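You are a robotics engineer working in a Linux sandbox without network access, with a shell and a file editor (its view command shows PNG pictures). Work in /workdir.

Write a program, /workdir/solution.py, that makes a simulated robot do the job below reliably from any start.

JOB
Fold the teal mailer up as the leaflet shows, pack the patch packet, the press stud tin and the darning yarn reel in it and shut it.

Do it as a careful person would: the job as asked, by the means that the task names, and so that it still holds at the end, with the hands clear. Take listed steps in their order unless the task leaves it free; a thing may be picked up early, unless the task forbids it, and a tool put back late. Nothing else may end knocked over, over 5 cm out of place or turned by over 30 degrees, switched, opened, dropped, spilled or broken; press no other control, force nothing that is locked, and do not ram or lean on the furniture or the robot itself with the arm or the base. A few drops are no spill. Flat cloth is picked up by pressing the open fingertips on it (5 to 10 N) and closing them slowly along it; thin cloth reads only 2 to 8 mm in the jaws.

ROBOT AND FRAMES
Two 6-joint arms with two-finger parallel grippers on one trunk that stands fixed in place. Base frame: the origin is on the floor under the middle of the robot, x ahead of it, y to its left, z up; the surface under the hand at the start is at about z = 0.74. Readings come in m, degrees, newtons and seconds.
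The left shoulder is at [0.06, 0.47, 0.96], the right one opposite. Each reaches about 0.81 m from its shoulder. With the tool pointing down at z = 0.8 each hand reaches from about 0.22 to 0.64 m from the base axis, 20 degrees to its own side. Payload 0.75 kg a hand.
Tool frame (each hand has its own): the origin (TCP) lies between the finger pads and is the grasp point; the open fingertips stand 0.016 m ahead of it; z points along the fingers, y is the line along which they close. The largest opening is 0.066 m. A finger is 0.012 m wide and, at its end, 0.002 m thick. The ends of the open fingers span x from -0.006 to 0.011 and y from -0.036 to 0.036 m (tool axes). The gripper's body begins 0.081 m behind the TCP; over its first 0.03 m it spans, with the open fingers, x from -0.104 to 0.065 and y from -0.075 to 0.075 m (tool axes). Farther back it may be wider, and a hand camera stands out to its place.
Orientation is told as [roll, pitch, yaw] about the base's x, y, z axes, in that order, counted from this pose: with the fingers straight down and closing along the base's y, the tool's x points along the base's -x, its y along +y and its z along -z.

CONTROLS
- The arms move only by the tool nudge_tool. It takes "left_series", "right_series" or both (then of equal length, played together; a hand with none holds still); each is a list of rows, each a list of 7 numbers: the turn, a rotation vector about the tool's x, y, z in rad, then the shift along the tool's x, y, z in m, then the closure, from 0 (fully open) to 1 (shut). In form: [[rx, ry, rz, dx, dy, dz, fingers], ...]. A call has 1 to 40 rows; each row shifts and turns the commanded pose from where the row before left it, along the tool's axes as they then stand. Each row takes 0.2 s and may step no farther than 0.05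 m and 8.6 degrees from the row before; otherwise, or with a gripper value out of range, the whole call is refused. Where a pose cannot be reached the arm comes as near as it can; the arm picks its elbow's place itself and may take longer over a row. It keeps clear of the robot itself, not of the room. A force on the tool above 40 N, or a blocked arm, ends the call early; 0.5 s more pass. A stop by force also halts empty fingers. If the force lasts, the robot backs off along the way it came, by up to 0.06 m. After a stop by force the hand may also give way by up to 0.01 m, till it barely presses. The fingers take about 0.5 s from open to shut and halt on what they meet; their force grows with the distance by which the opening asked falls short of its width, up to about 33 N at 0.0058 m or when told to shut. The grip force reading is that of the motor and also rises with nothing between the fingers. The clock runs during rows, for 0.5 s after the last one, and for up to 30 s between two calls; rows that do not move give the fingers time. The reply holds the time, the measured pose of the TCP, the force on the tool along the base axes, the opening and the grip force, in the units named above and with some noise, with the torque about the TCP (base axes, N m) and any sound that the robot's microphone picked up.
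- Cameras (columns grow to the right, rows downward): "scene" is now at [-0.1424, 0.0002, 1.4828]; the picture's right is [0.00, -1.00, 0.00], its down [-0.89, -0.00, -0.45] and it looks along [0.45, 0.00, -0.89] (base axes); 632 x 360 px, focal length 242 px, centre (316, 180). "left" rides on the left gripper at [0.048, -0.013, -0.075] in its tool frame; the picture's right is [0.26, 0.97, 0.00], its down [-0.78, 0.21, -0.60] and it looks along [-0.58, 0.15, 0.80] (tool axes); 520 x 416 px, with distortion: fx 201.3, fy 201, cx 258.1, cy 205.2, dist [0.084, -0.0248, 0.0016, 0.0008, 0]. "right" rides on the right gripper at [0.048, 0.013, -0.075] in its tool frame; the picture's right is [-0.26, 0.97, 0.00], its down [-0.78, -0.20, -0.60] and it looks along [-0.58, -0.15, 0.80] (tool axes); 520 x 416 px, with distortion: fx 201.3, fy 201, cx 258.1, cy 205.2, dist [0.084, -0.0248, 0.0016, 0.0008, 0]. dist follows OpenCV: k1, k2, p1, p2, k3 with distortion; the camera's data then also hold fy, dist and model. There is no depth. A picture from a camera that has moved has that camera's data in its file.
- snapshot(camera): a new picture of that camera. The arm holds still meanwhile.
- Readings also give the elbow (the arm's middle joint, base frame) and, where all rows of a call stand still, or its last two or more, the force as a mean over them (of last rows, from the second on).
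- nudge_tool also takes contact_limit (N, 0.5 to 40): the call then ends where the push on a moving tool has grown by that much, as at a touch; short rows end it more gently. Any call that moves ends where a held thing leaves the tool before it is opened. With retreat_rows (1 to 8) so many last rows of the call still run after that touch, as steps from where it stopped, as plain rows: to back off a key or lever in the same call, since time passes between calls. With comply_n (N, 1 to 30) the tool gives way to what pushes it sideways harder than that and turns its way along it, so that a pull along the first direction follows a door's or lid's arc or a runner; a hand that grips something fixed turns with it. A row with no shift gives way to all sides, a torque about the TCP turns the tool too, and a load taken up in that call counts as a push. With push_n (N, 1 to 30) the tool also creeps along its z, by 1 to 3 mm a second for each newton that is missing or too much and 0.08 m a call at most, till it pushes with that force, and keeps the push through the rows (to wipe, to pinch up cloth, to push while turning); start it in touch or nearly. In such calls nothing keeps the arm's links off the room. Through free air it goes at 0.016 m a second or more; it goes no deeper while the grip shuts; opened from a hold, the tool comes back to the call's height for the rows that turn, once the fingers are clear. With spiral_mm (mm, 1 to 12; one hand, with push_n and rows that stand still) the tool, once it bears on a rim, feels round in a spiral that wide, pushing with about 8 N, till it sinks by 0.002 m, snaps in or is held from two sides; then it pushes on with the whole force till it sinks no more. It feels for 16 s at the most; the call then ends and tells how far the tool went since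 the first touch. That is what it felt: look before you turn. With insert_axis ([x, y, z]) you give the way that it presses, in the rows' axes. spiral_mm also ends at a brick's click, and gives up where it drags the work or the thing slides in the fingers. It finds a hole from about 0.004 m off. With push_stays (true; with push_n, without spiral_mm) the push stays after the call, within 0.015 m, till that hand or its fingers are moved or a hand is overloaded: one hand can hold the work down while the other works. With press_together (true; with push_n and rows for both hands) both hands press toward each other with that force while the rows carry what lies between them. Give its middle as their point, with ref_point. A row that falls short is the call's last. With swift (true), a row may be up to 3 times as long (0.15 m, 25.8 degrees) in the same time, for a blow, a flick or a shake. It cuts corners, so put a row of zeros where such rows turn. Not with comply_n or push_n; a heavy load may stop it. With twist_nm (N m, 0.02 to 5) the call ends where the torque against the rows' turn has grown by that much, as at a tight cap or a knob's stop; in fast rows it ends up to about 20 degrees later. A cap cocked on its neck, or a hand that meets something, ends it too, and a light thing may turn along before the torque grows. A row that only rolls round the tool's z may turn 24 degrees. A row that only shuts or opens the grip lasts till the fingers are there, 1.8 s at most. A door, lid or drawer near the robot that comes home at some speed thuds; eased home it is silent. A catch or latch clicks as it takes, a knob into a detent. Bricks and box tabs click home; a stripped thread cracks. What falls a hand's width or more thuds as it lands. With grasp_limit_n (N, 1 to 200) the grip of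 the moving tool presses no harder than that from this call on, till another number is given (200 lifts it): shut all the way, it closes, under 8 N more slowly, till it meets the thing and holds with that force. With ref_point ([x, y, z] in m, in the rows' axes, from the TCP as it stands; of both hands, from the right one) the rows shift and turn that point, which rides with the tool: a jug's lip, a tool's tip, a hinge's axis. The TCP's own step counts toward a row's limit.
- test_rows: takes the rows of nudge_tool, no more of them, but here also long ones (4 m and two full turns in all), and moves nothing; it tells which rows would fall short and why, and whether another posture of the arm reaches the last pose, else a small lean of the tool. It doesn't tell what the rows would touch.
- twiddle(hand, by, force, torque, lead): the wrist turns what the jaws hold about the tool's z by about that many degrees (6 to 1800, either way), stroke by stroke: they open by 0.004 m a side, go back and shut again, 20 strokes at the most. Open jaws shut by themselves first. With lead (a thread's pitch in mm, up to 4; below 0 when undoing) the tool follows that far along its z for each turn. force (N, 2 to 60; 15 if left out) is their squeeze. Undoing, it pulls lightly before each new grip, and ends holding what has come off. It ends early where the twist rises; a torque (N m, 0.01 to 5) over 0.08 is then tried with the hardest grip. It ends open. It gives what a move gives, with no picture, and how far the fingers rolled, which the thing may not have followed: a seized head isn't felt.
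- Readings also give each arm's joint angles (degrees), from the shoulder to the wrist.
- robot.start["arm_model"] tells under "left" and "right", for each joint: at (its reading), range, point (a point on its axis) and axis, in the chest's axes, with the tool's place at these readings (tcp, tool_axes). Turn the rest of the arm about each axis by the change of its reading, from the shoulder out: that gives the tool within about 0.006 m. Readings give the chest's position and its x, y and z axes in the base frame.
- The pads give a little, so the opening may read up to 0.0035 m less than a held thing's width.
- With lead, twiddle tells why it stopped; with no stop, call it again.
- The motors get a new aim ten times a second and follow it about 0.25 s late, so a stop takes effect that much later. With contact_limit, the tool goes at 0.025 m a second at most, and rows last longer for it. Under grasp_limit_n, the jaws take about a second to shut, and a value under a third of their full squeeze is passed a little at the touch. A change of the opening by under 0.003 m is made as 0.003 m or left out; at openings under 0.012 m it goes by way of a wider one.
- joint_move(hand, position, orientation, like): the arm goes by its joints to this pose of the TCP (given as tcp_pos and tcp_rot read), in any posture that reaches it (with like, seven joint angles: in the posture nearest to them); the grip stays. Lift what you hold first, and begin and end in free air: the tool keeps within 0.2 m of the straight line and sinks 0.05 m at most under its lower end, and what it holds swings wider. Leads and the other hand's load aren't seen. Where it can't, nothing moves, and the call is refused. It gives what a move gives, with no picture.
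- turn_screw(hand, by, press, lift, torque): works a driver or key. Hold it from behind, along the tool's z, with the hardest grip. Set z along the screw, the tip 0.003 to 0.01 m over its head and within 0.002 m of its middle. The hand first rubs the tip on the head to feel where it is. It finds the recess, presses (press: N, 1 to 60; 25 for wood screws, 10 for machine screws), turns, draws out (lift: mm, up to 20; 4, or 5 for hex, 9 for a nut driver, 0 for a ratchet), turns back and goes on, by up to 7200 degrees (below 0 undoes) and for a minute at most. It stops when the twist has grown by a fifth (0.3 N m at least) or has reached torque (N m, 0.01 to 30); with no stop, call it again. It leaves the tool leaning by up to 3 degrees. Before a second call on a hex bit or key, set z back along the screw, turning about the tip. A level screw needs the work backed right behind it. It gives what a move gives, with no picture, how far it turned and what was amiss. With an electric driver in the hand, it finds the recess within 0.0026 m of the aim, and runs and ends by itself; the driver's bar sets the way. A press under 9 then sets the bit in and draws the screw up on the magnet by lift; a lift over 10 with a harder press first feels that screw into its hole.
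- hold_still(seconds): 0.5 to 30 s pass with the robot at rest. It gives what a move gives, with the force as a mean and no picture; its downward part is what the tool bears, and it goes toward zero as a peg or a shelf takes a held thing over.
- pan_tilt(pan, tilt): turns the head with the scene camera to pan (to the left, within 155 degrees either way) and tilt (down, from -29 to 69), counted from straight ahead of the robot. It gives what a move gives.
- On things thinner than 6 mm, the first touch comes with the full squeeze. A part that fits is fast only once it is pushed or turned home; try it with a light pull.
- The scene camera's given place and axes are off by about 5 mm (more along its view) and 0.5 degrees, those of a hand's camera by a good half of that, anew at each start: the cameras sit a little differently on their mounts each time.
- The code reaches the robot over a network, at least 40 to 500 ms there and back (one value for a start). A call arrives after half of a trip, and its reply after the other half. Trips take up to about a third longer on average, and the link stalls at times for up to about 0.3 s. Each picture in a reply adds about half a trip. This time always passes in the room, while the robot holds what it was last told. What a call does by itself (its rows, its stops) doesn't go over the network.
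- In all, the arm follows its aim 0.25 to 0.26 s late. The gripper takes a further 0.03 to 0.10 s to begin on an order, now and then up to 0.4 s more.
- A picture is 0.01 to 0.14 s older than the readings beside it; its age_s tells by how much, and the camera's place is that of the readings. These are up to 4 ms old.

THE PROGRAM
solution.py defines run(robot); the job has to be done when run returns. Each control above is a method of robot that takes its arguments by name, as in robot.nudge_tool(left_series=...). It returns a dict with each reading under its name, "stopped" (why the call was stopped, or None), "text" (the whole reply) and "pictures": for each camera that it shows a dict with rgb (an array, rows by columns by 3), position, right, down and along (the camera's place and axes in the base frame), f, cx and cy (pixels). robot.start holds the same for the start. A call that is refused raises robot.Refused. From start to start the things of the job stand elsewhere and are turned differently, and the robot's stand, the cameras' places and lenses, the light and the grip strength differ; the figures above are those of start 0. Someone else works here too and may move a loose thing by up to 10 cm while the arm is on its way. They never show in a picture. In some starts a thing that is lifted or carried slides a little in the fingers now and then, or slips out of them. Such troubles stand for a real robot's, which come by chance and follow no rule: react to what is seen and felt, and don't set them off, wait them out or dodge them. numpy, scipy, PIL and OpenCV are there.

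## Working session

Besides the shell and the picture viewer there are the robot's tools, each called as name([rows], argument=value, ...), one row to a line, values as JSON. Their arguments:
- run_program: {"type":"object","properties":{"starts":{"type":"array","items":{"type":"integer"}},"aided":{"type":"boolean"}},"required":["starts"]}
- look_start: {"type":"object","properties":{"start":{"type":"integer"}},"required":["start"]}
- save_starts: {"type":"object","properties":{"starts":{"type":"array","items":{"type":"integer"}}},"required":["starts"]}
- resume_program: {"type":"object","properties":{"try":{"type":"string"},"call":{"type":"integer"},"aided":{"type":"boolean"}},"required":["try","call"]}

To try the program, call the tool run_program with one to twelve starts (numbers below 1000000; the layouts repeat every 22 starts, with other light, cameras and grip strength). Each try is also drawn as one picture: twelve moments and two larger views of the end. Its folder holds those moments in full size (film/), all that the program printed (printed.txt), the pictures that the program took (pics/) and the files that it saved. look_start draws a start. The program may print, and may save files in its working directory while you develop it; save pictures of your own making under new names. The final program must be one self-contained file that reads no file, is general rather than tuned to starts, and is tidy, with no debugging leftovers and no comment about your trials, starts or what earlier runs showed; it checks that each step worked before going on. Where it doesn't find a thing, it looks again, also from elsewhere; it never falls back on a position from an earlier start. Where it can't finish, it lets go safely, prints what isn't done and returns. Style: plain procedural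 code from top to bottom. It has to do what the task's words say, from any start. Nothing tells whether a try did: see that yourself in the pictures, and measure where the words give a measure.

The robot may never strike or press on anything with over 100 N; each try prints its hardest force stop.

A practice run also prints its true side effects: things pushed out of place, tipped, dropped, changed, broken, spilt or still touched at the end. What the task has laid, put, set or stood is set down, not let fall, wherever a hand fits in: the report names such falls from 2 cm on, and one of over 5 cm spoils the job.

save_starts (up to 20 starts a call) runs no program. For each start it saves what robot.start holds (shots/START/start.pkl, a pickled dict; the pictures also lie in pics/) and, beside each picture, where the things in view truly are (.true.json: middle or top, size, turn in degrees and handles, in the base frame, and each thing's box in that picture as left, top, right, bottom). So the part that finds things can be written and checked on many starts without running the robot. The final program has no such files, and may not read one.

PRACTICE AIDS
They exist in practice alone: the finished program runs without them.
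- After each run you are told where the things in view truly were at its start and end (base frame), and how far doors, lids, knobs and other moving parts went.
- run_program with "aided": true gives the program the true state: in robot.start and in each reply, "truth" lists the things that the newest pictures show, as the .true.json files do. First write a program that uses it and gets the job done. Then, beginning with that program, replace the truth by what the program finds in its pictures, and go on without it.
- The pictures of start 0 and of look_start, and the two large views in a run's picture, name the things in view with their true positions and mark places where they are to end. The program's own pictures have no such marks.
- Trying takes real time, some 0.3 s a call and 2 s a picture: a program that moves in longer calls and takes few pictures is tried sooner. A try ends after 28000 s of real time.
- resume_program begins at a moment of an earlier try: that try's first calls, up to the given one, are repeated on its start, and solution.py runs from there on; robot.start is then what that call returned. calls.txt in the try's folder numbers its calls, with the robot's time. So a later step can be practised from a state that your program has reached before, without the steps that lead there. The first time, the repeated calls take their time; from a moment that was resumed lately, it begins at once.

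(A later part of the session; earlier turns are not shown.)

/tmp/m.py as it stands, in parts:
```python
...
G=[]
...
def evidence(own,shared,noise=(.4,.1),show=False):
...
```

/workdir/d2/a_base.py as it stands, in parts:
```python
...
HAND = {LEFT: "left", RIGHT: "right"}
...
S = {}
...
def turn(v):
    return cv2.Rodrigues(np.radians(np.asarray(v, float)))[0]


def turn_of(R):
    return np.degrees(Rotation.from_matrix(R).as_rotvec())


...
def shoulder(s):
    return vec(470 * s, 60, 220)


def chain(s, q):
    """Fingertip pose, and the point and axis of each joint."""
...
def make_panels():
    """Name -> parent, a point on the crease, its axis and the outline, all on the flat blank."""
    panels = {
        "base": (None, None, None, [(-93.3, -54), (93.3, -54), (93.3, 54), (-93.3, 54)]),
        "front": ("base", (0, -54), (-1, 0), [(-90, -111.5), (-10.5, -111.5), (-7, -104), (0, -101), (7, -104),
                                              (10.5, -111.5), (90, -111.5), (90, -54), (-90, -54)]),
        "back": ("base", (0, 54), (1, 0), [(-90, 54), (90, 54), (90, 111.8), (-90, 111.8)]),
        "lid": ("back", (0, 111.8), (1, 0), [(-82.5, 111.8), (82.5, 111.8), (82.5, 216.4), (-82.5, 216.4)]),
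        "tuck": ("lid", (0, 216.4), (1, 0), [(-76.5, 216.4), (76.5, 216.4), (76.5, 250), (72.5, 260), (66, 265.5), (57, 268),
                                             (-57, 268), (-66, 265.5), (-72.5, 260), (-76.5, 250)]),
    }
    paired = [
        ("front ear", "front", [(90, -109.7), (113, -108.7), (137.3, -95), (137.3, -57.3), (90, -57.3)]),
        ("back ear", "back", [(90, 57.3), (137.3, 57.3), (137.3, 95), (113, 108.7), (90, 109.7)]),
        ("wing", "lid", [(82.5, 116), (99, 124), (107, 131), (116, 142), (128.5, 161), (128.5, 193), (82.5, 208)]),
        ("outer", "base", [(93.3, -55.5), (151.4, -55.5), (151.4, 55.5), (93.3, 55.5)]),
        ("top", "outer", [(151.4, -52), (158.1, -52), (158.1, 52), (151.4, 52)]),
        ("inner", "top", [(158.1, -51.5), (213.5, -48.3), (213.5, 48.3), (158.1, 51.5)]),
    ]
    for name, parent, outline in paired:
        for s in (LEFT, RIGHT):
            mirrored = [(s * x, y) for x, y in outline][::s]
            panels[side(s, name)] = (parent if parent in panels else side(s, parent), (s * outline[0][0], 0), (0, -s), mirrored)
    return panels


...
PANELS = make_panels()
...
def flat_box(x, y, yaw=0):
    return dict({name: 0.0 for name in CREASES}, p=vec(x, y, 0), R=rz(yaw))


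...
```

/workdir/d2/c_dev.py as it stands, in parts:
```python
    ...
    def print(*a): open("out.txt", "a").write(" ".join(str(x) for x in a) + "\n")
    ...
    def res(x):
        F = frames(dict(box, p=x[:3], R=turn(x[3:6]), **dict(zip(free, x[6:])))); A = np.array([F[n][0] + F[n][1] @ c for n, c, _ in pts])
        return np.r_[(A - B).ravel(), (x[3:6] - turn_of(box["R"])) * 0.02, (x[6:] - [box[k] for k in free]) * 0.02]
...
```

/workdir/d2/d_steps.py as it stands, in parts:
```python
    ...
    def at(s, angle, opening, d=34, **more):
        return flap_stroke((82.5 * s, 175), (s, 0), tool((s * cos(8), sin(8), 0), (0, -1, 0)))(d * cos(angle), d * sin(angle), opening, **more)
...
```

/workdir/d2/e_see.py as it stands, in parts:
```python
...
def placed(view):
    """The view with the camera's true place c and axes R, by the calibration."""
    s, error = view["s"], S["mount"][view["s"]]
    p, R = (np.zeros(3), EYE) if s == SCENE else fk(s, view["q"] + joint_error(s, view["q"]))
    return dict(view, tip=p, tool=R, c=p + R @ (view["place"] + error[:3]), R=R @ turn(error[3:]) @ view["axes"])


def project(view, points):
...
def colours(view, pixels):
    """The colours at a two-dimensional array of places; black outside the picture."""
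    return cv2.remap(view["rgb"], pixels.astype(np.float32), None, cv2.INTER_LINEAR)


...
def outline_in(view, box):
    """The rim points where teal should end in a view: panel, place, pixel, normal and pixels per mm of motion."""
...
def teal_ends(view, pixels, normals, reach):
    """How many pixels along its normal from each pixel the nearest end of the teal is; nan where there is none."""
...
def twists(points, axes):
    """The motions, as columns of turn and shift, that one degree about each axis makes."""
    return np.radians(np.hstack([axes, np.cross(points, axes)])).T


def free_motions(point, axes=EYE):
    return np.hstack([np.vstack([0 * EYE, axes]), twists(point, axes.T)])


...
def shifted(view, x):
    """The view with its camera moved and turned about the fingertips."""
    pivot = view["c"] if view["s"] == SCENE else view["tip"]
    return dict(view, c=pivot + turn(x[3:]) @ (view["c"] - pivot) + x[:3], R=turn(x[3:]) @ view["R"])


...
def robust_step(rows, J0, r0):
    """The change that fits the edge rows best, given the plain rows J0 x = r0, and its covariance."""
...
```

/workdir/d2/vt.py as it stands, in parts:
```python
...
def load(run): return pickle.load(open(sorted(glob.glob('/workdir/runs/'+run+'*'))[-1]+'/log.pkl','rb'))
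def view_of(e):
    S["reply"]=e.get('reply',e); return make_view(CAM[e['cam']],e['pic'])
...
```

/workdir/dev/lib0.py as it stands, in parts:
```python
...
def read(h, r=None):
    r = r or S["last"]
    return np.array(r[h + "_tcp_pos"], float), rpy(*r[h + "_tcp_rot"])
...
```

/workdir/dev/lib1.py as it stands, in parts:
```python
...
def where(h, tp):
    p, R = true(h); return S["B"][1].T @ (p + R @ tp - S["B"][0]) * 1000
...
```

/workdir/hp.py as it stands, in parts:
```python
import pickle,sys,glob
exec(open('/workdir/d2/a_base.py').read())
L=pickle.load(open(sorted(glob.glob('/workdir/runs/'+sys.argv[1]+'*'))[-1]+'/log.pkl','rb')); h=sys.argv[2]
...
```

```bash
cd /workdir && cat > /tmp/m2.py <<'E'
exec(open('/tmp/m.py').read().split("if __name__")[0])
for r in ('035_start0','035_start6','035_start13','035_start17'):
    L=load(r); print(r,[L[i]['reply']['chest position'] for i in (0,5,25)],L[0]['reply']['chest axes'])
base=dict(off=1,mount=1,base=1)
for k in ('grav','sign','gain','ecc','hyst','len'):
    evidence(base,[k]); evidence(dict(base,**{k:.5}),[k])
evidence(base,['grav'],show=True)
import scipy.linalg as sl
for run,s,V in G[2:4]+G[4:5]:
    J=np.vstack([np.hstack([f[k][0]*np.array(f[k][1]) for k in base]) for f,_,_ in V]); C=sl.block_diag(*[c*0.5+np.diag([.4**2]*3+[.1**2]*3) for _,_,c in V]); y=np.concatenate([y for _,y,_ in V])
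    r=(C@np.linalg.solve(J@J.T+C,y)).reshape(-1,6); print(run,s)
    for a,(_,_,c) in zip(r,V): print(a,np.sqrt(np.diag(c))[:3])
E
OMP_NUM_THREADS=1 python3 /tmp/m2.py
```

```text
035_start0 [[-0.0001, -0.0001, 0.9601], [-0.0001, -0.0001, 0.9601], [-0.0001, -0.0001, 0.9601]] [[1.0, 0.0, 0.0], [0.0, 1.0, 0.0], [0.0, 0.0, 1.0]]
035_start6 [[0.0002, 0.0002, 0.96], [0.0002, 0.0002, 0.96], [0.0002, 0.0002, 0.96]] [[1.0, 0.0, 0.0], [0.0, 1.0, 0.0], [0.0, 0.0, 1.0]]
035_start13 [[-0.0001, 0.0001, 0.96], [-0.0001, 0.0001, 0.96], [-0.0001, 0.0001, 0.96]] [[1.0, 0.0, 0.0], [0.0, 1.0, 0.0], [0.0, 0.0, 1.0]]
035_start17 [[-0.0001, -0.0001, 0.96], [-0.0001, -0.0001, 0.96], [-0.0001, -0.0001, 0.96]] [[1.0, 0.0, 0.0], [0.0, 1.0, 0.0], [0.0, 0.0, 1.0]]
 -281.5 {'off': 1, 'mount': 1, 'base': 1} ['grav'] loo [1.64, 0.84, 0.73, 0.22, 0.26, 0.18]
 -333.6 {'off': 1, 'mount': 1, 'base': 1, 'grav': 0.5} ['grav'] loo [1.65, 0.86, 0.72, 0.22, 0.26, 0.19]
 -273.1 {'off': 1, 'mount': 1, 'base': 1} ['sign'] loo [1.64, 0.85, 0.75, 0.22, 0.26, 0.18]
 -294.1 {'off': 1, 'mount': 1, 'base': 1, 'sign': 0.5} ['sign'] loo [1.63, 0.86, 0.75, 0.22, 0.26, 0.18]
 -259.7 {'off': 1, 'mount': 1, 'base': 1} ['gain'] loo [1.62, 0.86, 0.74, 0.22, 0.25, 0.16]
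 -312.9 {'off': 1, 'mount': 1, 'base': 1, 'gain': 0.5} ['gain'] loo [1.63, 0.86, 0.79, 0.22, 0.25, 0.17]
 -243.6 {'off': 1, 'mount': 1, 'base': 1} ['ecc'] loo [1.62, 0.88, 0.74, 0.22, 0.25, 0.16]
 -276.8 {'off': 1, 'mount': 1, 'base': 1, 'ecc': 0.5} ['ecc'] loo [1.62, 0.88, 0.76, 0.22, 0.25, 0.17]
 -287.9 {'off': 1, 'mount': 1, 'base': 1} ['hyst'] loo [1.64, 0.88, 0.75, 0.22, 0.25, 0.17]
 -365.2 {'off': 1, 'mount': 1, 'base': 1, 'hyst': 0.5} ['hyst'] loo [1.66, 0.88, 0.74, 0.22, 0.26, 0.18]
 -282.2 {'off': 1, 'mount': 1, 'base': 1} ['len'] loo [1.6, 0.86, 0.77, 0.22, 0.26, 0.17]
 -262.0 {'off': 1, 'mount': 1, 'base': 1, 'len': 0.5} ['len'] loo [1.58, 0.84, 0.75, 0.22, 0.26, 0.17]
035_start0 -1 [0.33, -0.36, -0.01, -0.19, -1.84, -0.46, -0.85, 1.52, -2.02, -0.15, 0.07, -0.01, 0.95, -6.25, 0.52, -0.16, 0.46]
035_start0 1 [-0.32, 0.51, -0.48, 0.3, 1.8, 2.78, 0.77, -0.7, -3.4, -0.05, 0.01, 0.02, -0.54, 2.39, -1.29, 0.03, 0.17]
035_start6 -1 [-0.86, -0.14, -0.09, 3.69, 0.01, 1.19, 1.09, 0.03, 3.69, -0.12, -0.3, -0.01, -0.89, 2.91, -0.33, -0.02, 0.13]
035_start6 1 [-0.77, -0.19, -0.17, 1.77, 1.0, 0.74, -1.73, 2.21, -0.36, 0.17, -0.4, -0.02, -2.25, 1.12, -0.63, -0.21, -0.25]
035_start13 -1 [0.89, 0.27, -0.0, -3.9, 0.38, -1.69, 0.39, 0.72, -1.96, 0.06, -0.27, 0.01, 6.86, -3.05, 1.75, 0.31, 0.58]
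035_start13 1 [-0.62, 0.54, -0.99, 2.6, 0.21, -1.24, -0.37, -2.07, 3.74, -0.05, -0.2, 0.01, 2.61, -2.93, -2.15, -0.11, 0.24]
035_start17 -1 [-0.8, 0.02, -0.14, 2.68, 1.43, -0.02, -0.18, 0.87, -1.57, -0.08, -0.2, -0.01, -0.49, 6.32, 1.38, -0.12, 0.22]
035_start17 1 [-0.95, -0.25, 0.16, 2.6, -0.01, 1.75, 2.44, 1.71, -0.9, 0.29, -0.26, -0.0, -1.25, -0.68, -0.59, -0.05, -0.14]
004_start9 -1 [-1.28, 0.41, -0.4, 2.67, 1.44, -1.82, 0.89, 1.07, 0.88, -0.19, 0.07, 0.0, 3.71, 1.65, 3.41, -0.03, 0.16]
004_start9 1 [0.15, 0.38, -0.33, -0.57, 0.94, 1.2, -3.41, -0.64, 3.27, 0.37, -0.14, 0.01, -3.71, 2.49, 3.18, -0.01, -0.3]
004_start6 -1 [-1.21, 0.07, -0.27, 3.62, -0.02, 1.03, 1.03, 0.13, 4.49, -0.07, -0.33, -0.01, 1.51, 0.19, 2.08, -0.13, 0.17]
004_start6 1 [-1.06, 0.25, -0.47, 1.77, 0.95, 0.63, -1.99, 2.0, 0.91, 0.2, -0.35, -0.02, -4.11, -1.53, 2.66, -0.16, -0.28]
 -281.5 {'off': 1, 'mount': 1, 'base': 1} ['grav'] loo [1.64, 0.84, 0.73, 0.22, 0.26, 0.18]
shared [0.01, -0.03, -0.14, -0.25, 0.13]
035_start6 -1
[ 0.8 -0.6  0.2  0.1  0.1 -0.1] [0.5 0.4 0.6]
[-1.6  0.5 -1.3  0.1 -0.3 -0.1] [0.8 0.3 0.5]
[-0.3  0.4 -0.4 -0.1 -0.2  0.2] [1.6 0.8 1.5]
[-3.3  0.4 -0.4  0.1 -0.4 -0. ] [1.7 1.2 1.4]
[ 0.1 -0.7  0.   0.1  0.   0. ] [0.9 0.4 0.3]
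[-0.3 -0.1 -0.3  0.1 -0.  -0.2] [1.  0.6 0.4]
[-2.4  1.4 -0.7  0.1 -0.2 -0.3] [2.3 4.2 2.3]
[ 1.4  1.6  0.1 -0.2  0.2 -0.1] [0.4 0.7 0.5]
[-1.6  5.2  0.1 -0.7 -0.  -0.6] [1.1 1.6 0.7]
[-2.3  1.1  0.1 -0.  -0.3 -0.4] [1.8 2.2 0.6]
[ 0.9 -0.8  0.3 -0.1  0.1  0.2] [0.5 0.3 0.6]
[ 1.1  0.7  0.  -0.2  0.   0.5] [0.8 0.4 0.7]
[ 0.5  0.   0.4 -0.1  0.1  0.2] [0.4 0.3 0.7]
[-1.  -0.2  0.1 -0.  -0.1  0. ] [0.4 0.5 0.9]
[ 0.9  0.4 -0.   0.1  0.1 -0.2] [0.6 0.5 0.8]
[ 1.  -0.9  1.3  0.4  0.2 -0.1] [0.5 0.8 0.7]
[-1.6  0.4 -1.1 -0.3 -0.3 -0.1] [1.  0.6 0.5]
[-1.  -1.5 -1.3 -0.1 -0.3 -0.1] [1.3 2.2 2.1]
[-7.2  2.9 -1.8 -0.3 -0.7 -0.1] [2.2 2.9 1.2]
[ 0.8 -0.1  0.2 -0.   0.1 -0.1] [0.5 0.4 0.6]
035_start6 1
[ 0.6 -0.6 -0.7  0.2 -0.   0.1] [1.  0.5 0.6]
[ 1.2  0.4 -0.1 -0.   0.2 -0. ] [1.1 0.2 0.6]
[ 3.3  1.6  1.4 -0.4  0.2  0.1] [2.2 1.2 2.5]
[3.7 1.2 0.7 0.  0.2 0.4] [1.7 1.2 1.3]
[ 3.2 -0.1  0.   0.   0.   0. ] [2.1 0.8 0.5]
[ 1.6 -1.8 -0.2  0.2  0.1 -0.1] [1.6 1.2 0.4]
[ 3.5  1.  -0.2 -0.   0.1  0.2] [2.2 3.  1.9]
[-0.5  0.4  0.  -0.  -0.  -0. ] [0.7 0.8 0.4]
[ 3.2  4.7 -0.2 -0.7  0.3  0.7] [1.6 1.9 0.5]
[ 3.5  0.7  0.  -0.1  0.4  0.3] [1.7 1.8 0.5]
[-1.9 -0.5  0.1  0.  -0.2 -0.3] [0.5 0.4 0.6]
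[-2.2  1.3 -0.4 -0.  -0.2 -0.5] [1.4 0.6 0.6]
[-1.3 -0.   0.1  0.  -0.1 -0.2] [0.4 0.4 0.7]
[-0.3 -0.2 -0.1 -0.   0.   0. ] [0.4 0.4 0.8]
[-2.2  0.8 -0.6 -0.1 -0.2  0.2] [0.5 0.6 0.6]
[-1.9 -1.7  2.   0.8 -0.3  0.1] [0.6 0.9 0.7]
[ 3.7 -0.5 -0.1  0.1  0.4  0. ] [1.2 0.7 0.6]
[ 0.9 -1.6 -0.8 -0.3  0.4 -0.1] [1.4 2.2 1.7]
[ 6.5  3.2 -0.7 -0.3  0.6  0.3] [2.  3.1 1.2]
[ 0.7 -0.5 -1.   0.2  0.1  0.1] [1.1 0.5 0.7]
035_start13 -1
[ 0.6 -0.8  0.3  0.2  0.2  0.1] [0.7 0.8 1.2]
[ 0.5  0.2  0.5 -0.  -0.   0.1] [0.5 0.7 0.8]
[ 0.9  0.2 -2.1  0.1 -0.2  0.2] [1.4 1.1 1.4]
[ 0.8  0.4 -0.6  0.1 -0.2  0. ] [0.4 0.4 0.8]
[ 1.8  1.7 -2.   0.  -0.4 -0.4] [1.6 1.9 1.1]
[-0.2  1.1 -0.9  0.  -0.2 -0.6] [0.9 0.8 0.6]
[-0.1 -0.2  0.  -0.   0.   0.1] [1.3 1.3 0.7]
[-1.   0.2  0.7 -0.   0.1  0.2] [0.3 0.4 0.7]
[ 1.6  0.   1.7 -0.1  0.3  0.1] [0.8 0.8 0.8]
[ 0.2  0.6  0.5 -0.1 -0.1  0.1] [0.9 0.7 0.3]
[ 0.3 -0.6 -0.2 -0.1  0.   0.1] [0.7 0.8 0.8]
[ 0.6 -1.6  3.1 -0.7  0.1 -0. ] [0.9 1.  2.4]
[ 0.1 -0.6  0.5 -0.   0.1  0.2] [0.4 0.6 1.1]
[-0.9  0.9 -0.4  0.  -0.1 -0. ] [0.9 1.1 1.6]
[-0.8  0.4  0.9 -0.1  0.1 -0. ] [0.5 0.6 1.1]
[-1.9  0.2 -1.6 -0.1 -0.9 -0.1] [1.5 1.5 2.7]
[ 0.2 -1.9  0.1  1.   0.1 -0.2] [0.9 1.3 0.8]
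[ 1.4 -0.2 -2.9 -0.5 -0.3 -0.3] [3.2 2.8 6.8]
[ 1.1 -0.2  0.9  0.1  0.2 -0.1] [0.7 0.9 1. ]
[-0.  -0.4  0.6  0.   0.1  0. ] [0.7 0.8 1.2]
```

```bash
cd /workdir && cat > /tmp/t2.py <<'E'
exec(open('/workdir/d2/vt.py').read())
from scipy.spatial import cKDTree
# outline offsets on knots along the half outline
cut=np.where(RIM_CUT&(RIM[:,0]>=0))[0]; KN=RIM[cut]; KO=RIM_OUT[cut]
key=[(RIM_PANEL[i],round(RIM_OUT[i,0]*RIM_OUT[i,0]*np.sign(RIM_OUT[i,0]),2),round(RIM_OUT[i,1],2)) for i in cut]; keys=sorted(set(key)); seg=np.array([keys.index(k) for k in key]); tree=cKDTree(np.c_[KN[:,:2],KO[:,:2]*3])
NG=len(keys)+3
def rows_of(view,box,M,cov,g):
    panel,points,pixels,normals,gain=outline_in(view,box); L=(points-box['p'])@box['R']; gl=gain@box['R']; sx=np.sign(L[:,0])
    d,k=tree.query(np.c_[abs(L[:,0]),L[:,1],3*np.c_[gl[:,0]*sx,gl[:,1]]/np.linalg.norm(gl[:,:2],axis=1)[:,None]])
    G=np.zeros((len(L),NG)); G[np.arange(len(L)),seg[k]]=KO[k,0]*sx*gl[:,0]+KO[k,1]*gl[:,1]; G[:,-3]=view['s']!=0; G[:,-2]=view['s']==0; G[:,-1]=gl[:,2]
    J=np.hstack([np.cross(points,gain),gain])@M; J[:,-NG:]=G
    noise=np.hypot(0.25,0.4*np.linalg.norm(gain,axis=1)); spread=np.sqrt(((J@cov)*J).sum(1)+noise**2)
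    off=teal_ends(view,pixels+normals*(G@g)[:,None],normals,np.clip(2.5*spread,2,50)); ok=np.isfinite(off)
    return J[ok]/noise[ok,None],off[ok]/noise[ok],(spread/noise)[ok]
def bundle(views,box,g0,gs):
    sigma=np.concatenate([[.3,.3,.1,.02,.02,.05]]+[[2.5]*6+[2]*3+[.2]*3+[2,2,2,.3,.3,.01]]*2+[[3,3,3,.3,.3,.3]]+[[.5,.5,.5,.12,.12,.12] if v['s'] else [.01]*6 for v in views]+[gs])
    x=np.zeros(len(sigma)); cov=np.diag(sigma**2); at={-1:6,1:24}
    for it in range(16):
        for s in HAND: S['cal'][s]=x[at[s]:at[s]+6]; S['mount'][s]=x[at[s]+6:at[s]+12]
        S['mount'][0]=x[42:48]; b=dict(box,p=box['p']+x[:3],R=turn(x[3:6])@box['R']); rows=[]
        for i,v in enumerate(views):
            v=placed(v); s=v['s']; M=np.zeros((6,len(x))); M[:,:6]=free_motions(b['p']); own=slice(48+6*i,54+6*i)
            if s:
                a=at[s]; y=x[a+12:a+18]; mv=lambda p:shoulder(s)+turn(y[3:])@(p-shoulder(s))+y[:3]; v=dict(v,c=mv(v['c']),tip=mv(v['tip']),R=turn(y[3:])@v['R'])
                _,_,pts,ax=chain(s,v['q']); M[:,a:a+6]=-twists(pts,ax); M[:,a+6:a+12]=-free_motions(v['c'],v['tool']); M[:,own]=-free_motions(v['tip']); M[:,a+12:a+18]=-free_motions(shoulder(s))
            else: M[:,42:48]=-free_motions(v['c'])
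            rows.append(rows_of(shifted(v,x[own]),b,M,cov,g0+x[-NG:]))
        step,sure,m=robust_step(rows,np.diag(1/sigma),-x/sigma); x=x+step; cov=.5*cov+.5*sure
    return x,sure
H=0;B=0; gs=np.r_[np.full(NG-3,1.0),.5,.5,.7]
for run in ('035_start0','035_start6','035_start13','035_start17','004_start9'):
    L=load(run); S['cal']={s:np.zeros(6) for s in HAND}; S['mount']={s:np.zeros(6) for s in (-1,0,1)}
    box=L[0]['true'] if 'true' in L[0] else flat_box(13,392,2)
    box=flat_box(box['p'][0],box['p'][1],round(turn_of(box['R'])[2]))
    x,sure=bundle([view_of(e) for e in L],box,np.zeros(NG),gs); print(run,x[-NG:],'rms',x[48:-NG].reshape(-1,6).std(0))
    I=np.linalg.inv(sure[-NG:,-NG:]); H=H+I-np.diag(1/gs**2); B=B+I@x[-NG:]
C=np.linalg.inv(H+np.diag(1/gs**2)); g=C@B
for i,k in enumerate(keys): print(list(PANELS)[k[0]],KN[seg==i].mean(0)[:2],KO[seg==i][0][:2],'%.2f +-%.2f'%(g[i],C[i,i]**.5))
print(g[-3:].round(2).tolist(),np.sqrt(np.diag(C))[-3:].round(2).tolist())
E
OMP_NUM_THREADS=1 python3 /tmp/t2.py
```

```text
035_start0 [-1.3 -1.5 -0.9 -0.3  0.  -0.3 -0.5 -0.6 -0.8 -0.5  0.2 -1.3  0.  -0.8  1.8  0.  -0.3  0.   1.5  0.5  2.3  2.2  2.6  2.6  1.4 -1.2  0.  -1.4 -0.5 -1.2 -0.  -0.2  0.1 -0.1  0.7] rms [0.3 0.4 0.6 0.1 0.1 0.1]
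035_start6 [-1.3 -1.2 -0.5  0.1  0.1 -0.4 -0.6 -0.6 -0.8 -0.4  0.1 -0.9  0.  -0.4  2.   0.  -0.4  0.   1.6  0.5  2.4  2.4  2.6  2.6  1.5 -0.9 -0.2 -1.4 -0.6 -0.9 -0.3  0.1  0.2  0.1  0.9] rms [0.3 0.4 0.6 0.1 0.1 0.1]
035_start13 [-1.1 -1.3 -0.6  0.   0.1 -0.3 -0.4 -0.4 -0.5 -0.3  0.3 -1.1  0.  -0.6  1.9  0.  -0.3  0.1  1.7  0.6  2.4  2.4  2.7  2.7  1.6 -0.9 -0.  -1.2 -0.4 -0.9 -0.1  0.2  0.1 -0.1  0.7] rms [0.3 0.4 0.6 0.1 0.1 0.1]
035_start17 [-1.1 -1.3 -0.6 -0.3  0.  -0.3 -0.6 -0.7 -1.  -0.5  0.2 -1.1 -0.  -0.6  1.8  0.  -0.4  0.1  1.6  0.5  2.5  2.5  2.7  2.7  1.4 -1.  -0.2 -1.5 -0.5 -1.  -0.2 -0.1  0.1 -0.1  0.6] rms [0.3 0.4 0.6 0.1 0.1 0.1]
004_start9 [-0.7 -0.8 -0.2 -0.   0.2 -0.3  0.2  0.1 -0.2 -0.1  0.  -0.6  0.  -0.2  1.6  0.  -0.3  0.1  1.6  1.2  1.9  1.9  2.2  2.4  1.5 -0.5 -0.4 -1.1 -1.  -0.6 -0.4  0.2  0.5 -0.   0.5] rms [0.2 0.2 0.4 0.1 0.1 0. ]
front [   8.8 -107.8] [-0.9 -0.4] -1.04 +-0.17
front [   3.5 -102.5] [-0.4 -0.9] -0.97 +-0.24
front [  50.2 -111.5] [ 0. -1.] -0.21 +-0.23
back [ 85.1 111.8] [0. 1.] -0.56 +-0.36
lid [ 77.6 216.4] [0. 1.] -0.34 +-0.33
lid [ 82.5 211.4] [1. 0.] -0.29 +-0.20
tuck [ 27.3 268. ] [0. 1.] -0.88 +-0.27
tuck [ 61.5 266.8] [0.3 1. ] -0.95 +-0.32
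tuck [ 69.2 262.8] [0.6 0.8] -1.13 +-0.28
tuck [ 74.5 255. ] [0.9 0.4] -0.53 +-0.17
tuck [ 76.5 233.2] [1. 0.] 0.25 +-0.10
right front ear [ 101.5 -109.2] [ 0. -1.] -0.69 +-0.24
right front ear [113.7 -57.3] [0. 1.] -0.03 +-0.99
right front ear [ 125.2 -101.8] [ 0.5 -0.9] -0.26 +-0.22
right front ear [137.3 -76.2] [1. 0.] 1.88 +-0.11
right back ear [113.7  57.3] [ 0. -1.] 0.00 +-1.00
right back ear [101.5 109.2] [0. 1.] -0.73 +-0.23
right back ear [125.2 101.8] [0.5 0.9] -0.28 +-0.21
right back ear [137.3  76.1] [1. 0.] 1.66 +-0.10
right wing [105.5 200.5] [0.3 1. ] 0.22 +-0.24
right wing [ 90.8 120. ] [ 0.4 -0.9] 2.95 +-0.22
right wing [103.  127.5] [ 0.7 -0.8] 2.83 +-0.20
right wing [111.5 136.5] [ 0.8 -0.6] 3.06 +-0.18
right wing [122.2 151.5] [ 0.8 -0.5] 3.01 +-0.15
right wing [128.5 177. ] [1. 0.] 1.53 +-0.11
right outer [122.4 -55.5] [ 0. -1.] -0.56 +-0.24
right outer [122.4  55.5] [0. 1.] -0.51 +-0.23
right top [154.8 -52. ] [ 0. -1.] -1.03 +-0.26
right top [154.8  52. ] [0. 1.] -1.00 +-0.25
right inner [185.8 -49.9] [ 0.1 -1. ] -0.58 +-0.23
right inner [185.8  49.9] [0.1 1. ] -0.55 +-0.22
right inner [213.5  -0. ] [1. 0.] -0.01 +-0.13
[0.12, -0.08, 2.18] [0.04, 0.03, 0.5]
```

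```bash
cd /workdir && cat > /tmp/t3.py <<'E'
exec(open('/workdir/d2/vt.py').read())
OUT=pickle.load(open('/workdir/dev/cal.pkl','rb'))
xs=np.arange(-5,225,1/4); ys=np.arange(280,-120,-1/4); acc=0;wt=0
for run in ('035_start0','035_start6','035_start17'):
    L=load(run); box=L[0]['true']; box=flat_box(box['p'][0],box['p'][1],round(turn_of(box['R'])[2]))
    for e,d in zip(L,OUT[run]):
        if not d['s']: continue
        v=dict(view_of(e),c=d['c'],R=d['R'])
        for s in (1,-1):
            X,Y=np.meshgrid(xs*s,ys); P=np.stack([X,Y,X*0+2.8],-1)@box['R'].T+box['p']; uv=project(v,P)
            m=cv2.erode((cv2.morphologyEx(v['rgb'].max(2),cv2.MORPH_CLOSE,np.ones((9,9)))>95).astype(np.float32),np.ones((7,7))); D=P-v['c']
            w=cv2.remap(m,uv.astype(np.float32),None,cv2.INTER_LINEAR)*(100*abs(D[...,2])/(D**2).sum(2))**6*(D@v['R'][:,2]>0.5*np.linalg.norm(D,axis=2))
            acc=acc+colours(v,uv)*w[...,None]; wt=wt+w
im=np.ascontiguousarray((acc/(wt[...,None]+1e-12)).astype(np.uint8)[...,::-1]); cv2.imwrite('v/ortho.png',im)
E
python3 /tmp/t3.py; cat > /tmp/t4.py <<'E'
exec(open('/workdir/d2/vt.py').read())
im=cv2.imread('v/ortho.png'); im=cv2.resize(im,None,fx=1.5,fy=1.5)
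for n,v in PANELS.items():
    P=np.array(v[3]); cv2.polylines(im,[(np.c_[(P[:,0]+5)*6,(280-P[:,1])*6]*16).astype(np.int32)],True,(0,0,255),1,cv2.LINE_AA,4)
for x in range(0,230,10):
    for y in range(-120,280,10): cv2.circle(im,((x+5)*6,(280-y)*6),2 if x%50 or y%50 else 4,(255,255,255),-1)
cv2.imwrite('v/a.png',np.hstack([im[:1200,300:900],im[1200:2400,300:]]))
E
python3 /tmp/t4.py
```

```text
(no output)
```

View /workdir/v/a.png

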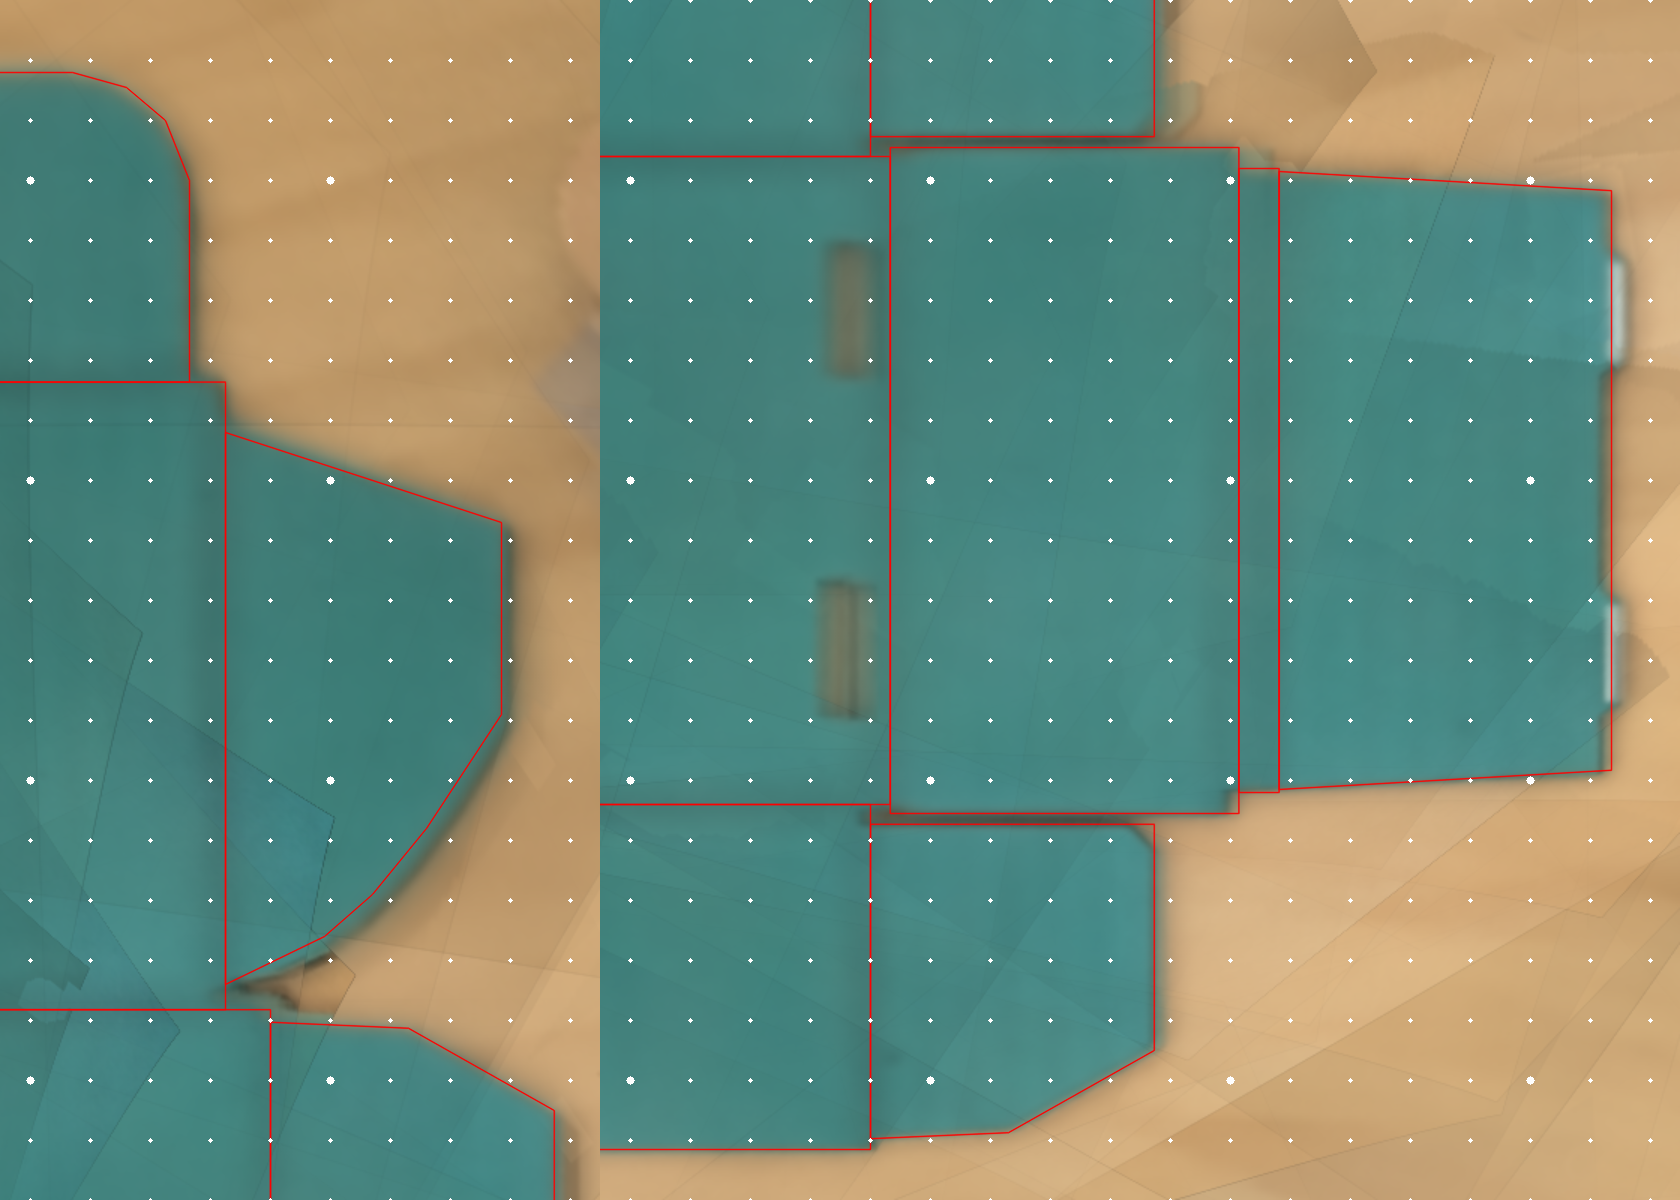

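```bash
cd /workdir && python3 - <<'E'
s=open('d2/a_base.py').read()
s=s.replace("[(82.5, 116), (99, 124), (107, 131), (116, 142), (128.5, 161), (128.5, 193), (82.5, 208)]","[(82.5, 114.5), (100, 121.5), (109, 128.8), (118.5, 140.3), (130, 159), (130, 193), (82.5, 208.3)]")
s=s.replace("[(90, -109.7), (113, -108.7), (137.3, -95), (137.3, -57.3), (90, -57.3)]","[(90, -109.4), (113, -108.4), (139, -94), (139, -57.3), (90, -57.3)]")
s=s.replace("[(90, 57.3), (137.3, 57.3), (137.3, 95), (113, 108.7), (90, 109.7)]","[(90, 57.3), (139, 57.3), (139, 94), (113, 108.4), (90, 109.4)]")
open('d2/a_base.py','w').write(s)
E
sed -i 's/,.5,.5,.7\]/,.5,.5,.01]/' /tmp/t2.py; OMP_NUM_THREADS=1 python3 /tmp/t2.py | cut -c1-60 | tail -34;  OMP_NUM_THREADS=1 python3 /tmp/t.py | grep rms
```

```text
004_start9 [-0.7 -0.3  0.5  0.   0.2 -0.   0.2  0.1 -0.1  0.
front [   8.8 -107.8] [-0.9 -0.4] -0.81 +-0.17
front [   3.5 -102.5] [-0.4 -0.9] -0.54 +-0.24
front [  50.2 -111.5] [ 0. -1.] 0.30 +-0.23
back [ 85.1 111.8] [0. 1.] -0.52 +-0.50
lid [ 77.6 216.4] [0. 1.] -0.50 +-0.32
lid [ 82.5 211.4] [1. 0.] -0.08 +-0.19
tuck [ 27.3 268. ] [0. 1.] -0.96 +-0.27
tuck [ 61.5 266.8] [0.3 1. ] -1.01 +-0.32
tuck [ 69.2 262.8] [0.6 0.8] -1.09 +-0.28
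tuck [ 74.5 255. ] [0.9 0.4] -0.47 +-0.17
tuck [ 76.5 233.2] [1. 0.] 0.46 +-0.10
right front ear [ 101.5 -108.9] [ 0. -1.] 0.10 +-0.24
right front ear [114.5 -57.3] [0. 1.] -0.02 +-1.00
right front ear [ 126.  -101.2] [ 0.5 -0.9] 0.39 +-0.22
right front ear [139.  -75.7] [1. 0.] 0.42 +-0.11
right back ear [114.5  57.3] [ 0. -1.] 0.00 +-1.00
right back ear [101.5 108.9] [0. 1.] -0.61 +-0.23
right back ear [126.  101.2] [0.5 0.9] -0.23 +-0.21
right back ear [139.   75.6] [1. 0.] 0.21 +-0.10
right wing [106.2 200.7] [0.3 1. ] -0.24 +-0.24
right wing [ 91.2 118. ] [ 0.4 -0.9] 1.36 +-0.23
right wing [104.5 125.2] [ 0.6 -0.8] 0.60 +-0.20
right wing [113.8 134.6] [ 0.8 -0.6] 0.53 +-0.17
right wing [124.2 149.7] [ 0.9 -0.5] 0.69 +-0.15
right wing [130. 176.] [1. 0.] 0.27 +-0.11
right outer [122.4 -55.5] [ 0. -1.] -0.11 +-0.24
right outer [122.4  55.5] [0. 1.] -0.71 +-0.23
right top [154.8 -52. ] [ 0. -1.] -0.63 +-0.25
right top [154.8  52. ] [0. 1.] -1.26 +-0.25
right inner [185.8 -49.9] [ 0.1 -1. ] -0.10 +-0.23
right inner [185.8  49.9] [0.1 1. ] -0.75 +-0.22
right inner [213.5  -0. ] [1. 0.] 0.23 +-0.13
[0.03, -0.1, 0.0] [0.04, 0.03, 0.01]
 [-1.8 -5.9  0.3 -0.1  0.1 -0.2] rms [0.9 0.9 1.6 0.2 0.2 0.2]
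 [ 0.4  4.  -5.3 -0.2 -0.3 -0.2] rms [0.6 0.7 1.6 0.2 0.2 0.1]
 [ 3.1 -3.  -0.4  0.1 -0.6 -0.4] rms [0.6 0.9 1.6 0.2 0.2 0.2]
 [-0.1 -2.7  0.5  0.2  0.  -0.2] rms [0.7 0.8 1.5 0.2 0.2 0.2]
 [ 0.6  1.8 -0.2  0.1 -0.2  0.2] rms [0.6 0.3 0.9 0.1 0.2 0.1]
 [ 1.2  3.6 -4.4 -0.2 -0.2 -0.2] rms [0.7 0.5 0.7 0.1 0.1 0.1]
```

```bash
cd /workdir && python3 - <<'E'
s=open('d2/a_base.py').read()
s=s.replace("[(82.5, 114.5), (100, 121.5), (109, 128.8), (118.5, 140.3), (130, 159), (130, 193), (82.5, 208.3)]","[(82.5, 113.5), (100, 121), (109, 128.5), (118.7, 140), (130.3, 159), (130.3, 193), (82.5, 208.4)]")
s=s.replace("139,","139.3,").replace("(76.5, 250), (72.5, 260), (66, 265.5), (57, 268),","(76.9, 250), (72.2, 259.7), (65.7, 264.9), (57, 267.5),").replace("(-57, 268), (-66, 265.5), (-72.5, 260), (-76.5, 250)","(-57, 267.5), (-65.7, 264.9), (-72.2, 259.7), (-76.9, 250)").replace("(-76.5, 216.4), (76.5, 216.4)","(-76.9, 216.4), (76.9, 216.4)")
s=s.replace("(-10.5, -111.5), (-7, -104), (0, -101), (7, -104),","(-11.3, -111.5), (-7.8, -103.5), (0, -100.2), (7.8, -103.5),").replace("(10.5, -111.5), (90","(11.3, -111.5), (90").replace("213.5","213.7").replace("(151.4, -52), (158.1, -52), (158.1, 52), (151.4, 52)","(151.4, -51.2), (158.1, -51.2), (158.1, 51.2), (151.4, 51.2)").replace("(158.1, -51.5), (213.7, -48.3), (213.7, 48.3), (158.1, 51.5)","(158.1, -51.1), (213.7, -47.9), (213.7, 47.9), (158.1, 51.1)").replace("55.5","55.1")
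open('d2/a_base.py','w').write(s)
E
OMP_NUM_THREADS=1 python3 /tmp/t.py >/dev/null; cat > /tmp/m2.py <<'E'
exec(open('/tmp/m.py').read().split("if __name__")[0])
base=dict(off=1,mount=1)
evidence(base,[]);evidence(base,['grav']);evidence(dict(base,len=1),['grav']);evidence(dict(base,len=2),['grav'])
base=dict(off=1,mount=1,base=1)
evidence(base,[])
for k in ('grav','sign','gain','ecc','hyst','len'):
    evidence(base,[k],noise=(.25,.07)); evidence(dict(base,**{k:.5}),[k],noise=(.25,.07))
evidence(dict(base,len=1),['grav'],show=True,noise=(.25,.07))
E
OMP_NUM_THREADS=1 python3 /tmp/m2.py
```

```text
  425.5 {'off': 1, 'mount': 1} [] loo [0.72, 0.66, 0.53, 0.15, 0.17, 0.12]
  418.4 {'off': 1, 'mount': 1} ['grav'] loo [0.73, 0.66, 0.54, 0.15, 0.16, 0.11]
  533.9 {'off': 1, 'mount': 1, 'len': 1} ['grav'] loo [0.67, 0.58, 0.48, 0.12, 0.13, 0.11]
  534.6 {'off': 1, 'mount': 1, 'len': 2} ['grav'] loo [0.67, 0.58, 0.48, 0.12, 0.13, 0.1]
  856.1 {'off': 1, 'mount': 1, 'base': 1} [] loo [0.38, 0.31, 0.29, 0.05, 0.06, 0.05]
 1025.3 {'off': 1, 'mount': 1, 'base': 1} ['grav'] loo [0.34, 0.29, 0.28, 0.05, 0.07, 0.05]
  936.3 {'off': 1, 'mount': 1, 'base': 1, 'grav': 0.5} ['grav'] loo [0.35, 0.3, 0.28, 0.06, 0.07, 0.06]
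 1025.5 {'off': 1, 'mount': 1, 'base': 1} ['sign'] loo [0.36, 0.31, 0.28, 0.06, 0.06, 0.06]
  987.8 {'off': 1, 'mount': 1, 'base': 1, 'sign': 0.5} ['sign'] loo [0.36, 0.31, 0.28, 0.06, 0.06, 0.06]
 1061.0 {'off': 1, 'mount': 1, 'base': 1} ['gain'] loo [0.28, 0.24, 0.27, 0.06, 0.06, 0.06]
  927.8 {'off': 1, 'mount': 1, 'base': 1, 'gain': 0.5} ['gain'] loo [0.3, 0.25, 0.29, 0.06, 0.06, 0.06]
 1053.5 {'off': 1, 'mount': 1, 'base': 1} ['ecc'] loo [0.28, 0.24, 0.27, 0.05, 0.06, 0.06]
  935.7 {'off': 1, 'mount': 1, 'base': 1, 'ecc': 0.5} ['ecc'] loo [0.29, 0.25, 0.28, 0.06, 0.06, 0.06]
 1023.8 {'off': 1, 'mount': 1, 'base': 1} ['hyst'] loo [0.33, 0.29, 0.27, 0.06, 0.06, 0.06]
  903.7 {'off': 1, 'mount': 1, 'base': 1, 'hyst': 0.5} ['hyst'] loo [0.35, 0.3, 0.27, 0.06, 0.06, 0.06]
 1069.6 {'off': 1, 'mount': 1, 'base': 1} ['len'] loo [0.28, 0.25, 0.31, 0.05, 0.06, 0.05]
 1064.8 {'off': 1, 'mount': 1, 'base': 1, 'len': 0.5} ['len'] loo [0.28, 0.25, 0.31, 0.05, 0.06, 0.05]
035_start0 -1 [0.37, -0.26, -0.04, -0.26, -1.91, -0.53, -1.46, 2.05, -1.51, -0.1, 0.14, -0.01, -0.55, -4.61, -0.0, -0.25, 0.06, -0.8, -0.64]
035_start0 1 [-0.3, 0.18, -0.22, 0.3, 1.69, 2.82, 0.56, -0.24, -2.07, 0.0, 0.02, 0.02, -2.39, 3.89, -0.36, 0.05, 0.17, -1.23, -0.47]
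035_start6 -1 [-0.92, -0.11, -0.03, 3.66, -0.14, 1.09, 0.38, 0.83, 4.79, -0.02, -0.21, -0.02, -1.69, 2.91, -1.29, 0.04, -0.26, -1.03, -0.73]
035_start6 1 [-0.81, -0.19, -0.14, 1.72, 0.85, 0.66, -2.39, 1.52, 0.78, 0.09, -0.33, -0.01, -1.94, 1.28, -0.71, -0.17, 0.05, -1.23, -0.72]
035_start13 -1 [1.04, 0.14, 0.14, -3.95, 0.33, -1.68, -0.05, 0.81, -2.1, 0.05, -0.23, 0.01, 5.34, 0.51, -0.04, 0.23, 0.24, -0.92, -0.69]
035_start13 1 [-0.64, 0.13, -0.76, 2.59, 0.1, -1.21, -0.57, -1.44, 5.31, 0.07, -0.18, 0.0, 0.66, -1.66, -1.42, -0.17, 0.22, -1.38, -0.75]
035_start17 -1 [-0.76, -0.03, 0.04, 2.68, 1.27, -0.03, -0.75, 1.09, -0.39, -0.05, -0.19, -0.01, -1.74, 6.28, -0.3, 0.08, -0.12, -0.67, -0.28]
035_start17 1 [-0.88, -0.14, 0.14, 2.58, -0.14, 1.74, 1.64, 1.04, 0.01, 0.24, -0.14, 0.01, -0.42, -0.08, -0.85, 0.05, 0.19, -0.97, -0.76]
004_start9 -1 [-1.04, 0.07, -0.08, 2.69, 1.32, -1.78, 0.37, 1.43, 1.37, -0.14, 0.13, -0.0, 0.47, 3.72, 0.06, 0.03, -0.19, -0.1, -0.28]
004_start9 1 [0.42, -0.03, -0.1, -0.55, 0.88, 1.3, -3.94, -1.02, 3.7, 0.32, -0.1, 0.01, -0.33, 4.91, 0.39, -0.06, -0.04, -0.69, -0.32]
004_start6 -1 [-0.99, -0.09, -0.11, 3.61, -0.15, 1.05, 0.4, 0.51, 5.28, -0.03, -0.24, -0.01, -1.87, 1.82, -0.69, -0.07, -0.22, -0.16, -0.57]
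004_start6 1 [-0.81, -0.15, -0.16, 1.77, 0.86, 0.65, -2.39, 1.57, 1.27, 0.12, -0.34, -0.01, -1.36, 0.77, -0.17, -0.16, 0.02, -0.65, -0.43]
 1038.1 {'off': 1, 'mount': 1, 'base': 1, 'len': 1} ['grav'] loo [0.29, 0.25, 0.3, 0.05, 0.06, 0.05]
shared [0.01, -0.01, -0.01, -0.01, -0.45]
```

```bash
cd /workdir
cat > /tmp/m3.py <<'E'
exec(open('/tmp/m.py').read().split("if __name__")[0])
GG=[V for run,s,V in G if run.startswith('035')]
own=('off','mount','base'); sg=np.concatenate([GG[0][0][0][k][1] for k in own]); sg[8]=3; sg[12:14]=3
Js=[[np.hstack([f[k][0] for k in own]) for f,_,_ in V] for V in GG]
Is=[[J.T@np.linalg.inv(c+np.diag([.25**2]*3+[.07**2]*3))@J for J,(_,_,c) in zip(Jv,V)] for Jv,V in zip(Js,GG)]
def cost(sel):
    o=[]
    for Jv,I in zip(Js,Is):
        C=np.linalg.inv(np.diag(1/sg**2)+sum(I[i] for i in sel)); T=np.array(Jv)[:,:3].copy(); T[:,:,6:12]=0
        o.append(np.einsum('nij,jk,nik->',T,C,T)/len(T))
    return np.sqrt(np.mean(o)),np.sqrt(np.max(o))
sel=[]
for k in range(11):
    sel.append(min((i for i in range(19) if i not in sel),key=lambda i:cost(sel+[i])[0])); print(sel,np.round(cost(sel),2).tolist())
print(cost(range(20)))
for run in ('035_start0','035_start6','035_start13','035_start17'):
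    R=pickle.load(open('runs/%s/res.pkl'%run,'rb'))
    for s in HAND:
        D=[r[s] for i,r in enumerate(R) if i and abs(r[s][0]-R[i-1][s][0]).max()>1]
        q=np.array([d[0] for d in D]); h=np.array([d[2] for d in D]); lag=np.array([d[1]-d[0]+h_*d[7][0]+(1-h_)*d[7][1] for d,h_ in zip(D,h)])
        print(run[4:],s,' | '.join('%.2f±%.2f %.2f±%.2f'%(np.median(lag[h[:,j]>.99,j]),lag[h[:,j]>.99,j].std(),np.median(lag[h[:,j]<.01,j]),lag[h[:,j]<.01,j].std()) for j in range(6)))
E
OMP_NUM_THREADS=1 python3 /tmp/m3.py
```

```text
[7] [4.95, 5.24]
[7, 11] [2.59, 2.84]
[7, 11, 10] [1.42, 1.59]
[7, 11, 10, 9] [1.06, 1.14]
[7, 11, 10, 9, 14] [0.87, 0.97]
[7, 11, 10, 9, 14, 2] [0.75, 0.78]
[7, 11, 10, 9, 14, 2, 17] [0.69, 0.73]
[7, 11, 10, 9, 14, 2, 17, 12] [0.64, 0.67]
[7, 11, 10, 9, 14, 2, 17, 12, 15] [0.59, 0.63]
[7, 11, 10, 9, 14, 2, 17, 12, 15, 4] [0.56, 0.61]
[7, 11, 10, 9, 14, 2, 17, 12, 15, 4, 18] [0.54, 0.58]
(np.float64(0.4391854338207985), np.float64(0.4536700389000877))
start0 -1 -0.19±0.15 0.21±0.19 | -0.99±0.11 1.15±0.28 | -0.31±0.23 0.78±0.22 | 0.27±0.41 0.53±0.23 | -0.45±0.29 0.43±0.30 | -0.33±0.23 0.08±0.41
start0 1 -0.03±0.11 0.24±0.11 | -0.60±0.16 1.39±0.28 | -0.42±0.20 0.39±0.16 | -0.62±0.41 -0.09±0.17 | -0.11±0.22 0.37±0.22 | 0.06±0.21 0.57±0.32
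start6 -1 -0.12±0.10 0.32±0.16 | -0.84±0.38 1.44±0.21 | -0.48±0.31 0.48±0.62 | -0.09±0.43 0.39±0.19 | -0.04±0.34 0.23±0.17 | -0.17±0.26 0.27±0.25
start6 1 -0.01±0.15 0.29±0.14 | -0.78±0.39 1.39±0.42 | -0.30±0.39 0.47±0.32 | -0.04±0.34 0.31±0.32 | -0.14±0.30 0.41±0.28 | -0.19±0.29 0.12±0.30
start13 -1 -0.19±0.10 0.24±0.17 | -0.92±0.17 1.33±0.29 | -0.20±0.18 0.73±0.13 | 0.34±0.33 0.76±0.32 | -0.29±0.26 0.32±0.37 | -0.39±0.28 0.01±0.19
start13 1 -0.11±0.12 0.19±0.15 | -0.32±0.19 1.76±0.24 | -0.51±0.18 0.24±0.19 | -0.81±0.47 -0.50±0.22 | -0.20±0.29 0.13±0.29 | 0.03±0.24 0.87±0.25
start17 -1 -0.15±0.10 0.21±0.15 | -0.79±0.20 1.21±0.25 | -0.30±0.25 0.69±0.19 | 0.20±0.32 0.52±0.29 | -0.24±0.30 0.43±0.29 | -0.22±0.35 -0.01±0.38
start17 1 -0.10±0.11 0.22±0.17 | -0.37±0.24 1.76±0.38 | -0.58±0.23 0.40±0.33 | -0.68±0.43 -0.26±0.18 | -0.27±0.24 0.27±0.26 | 0.04±0.40 0.59±0.22
```

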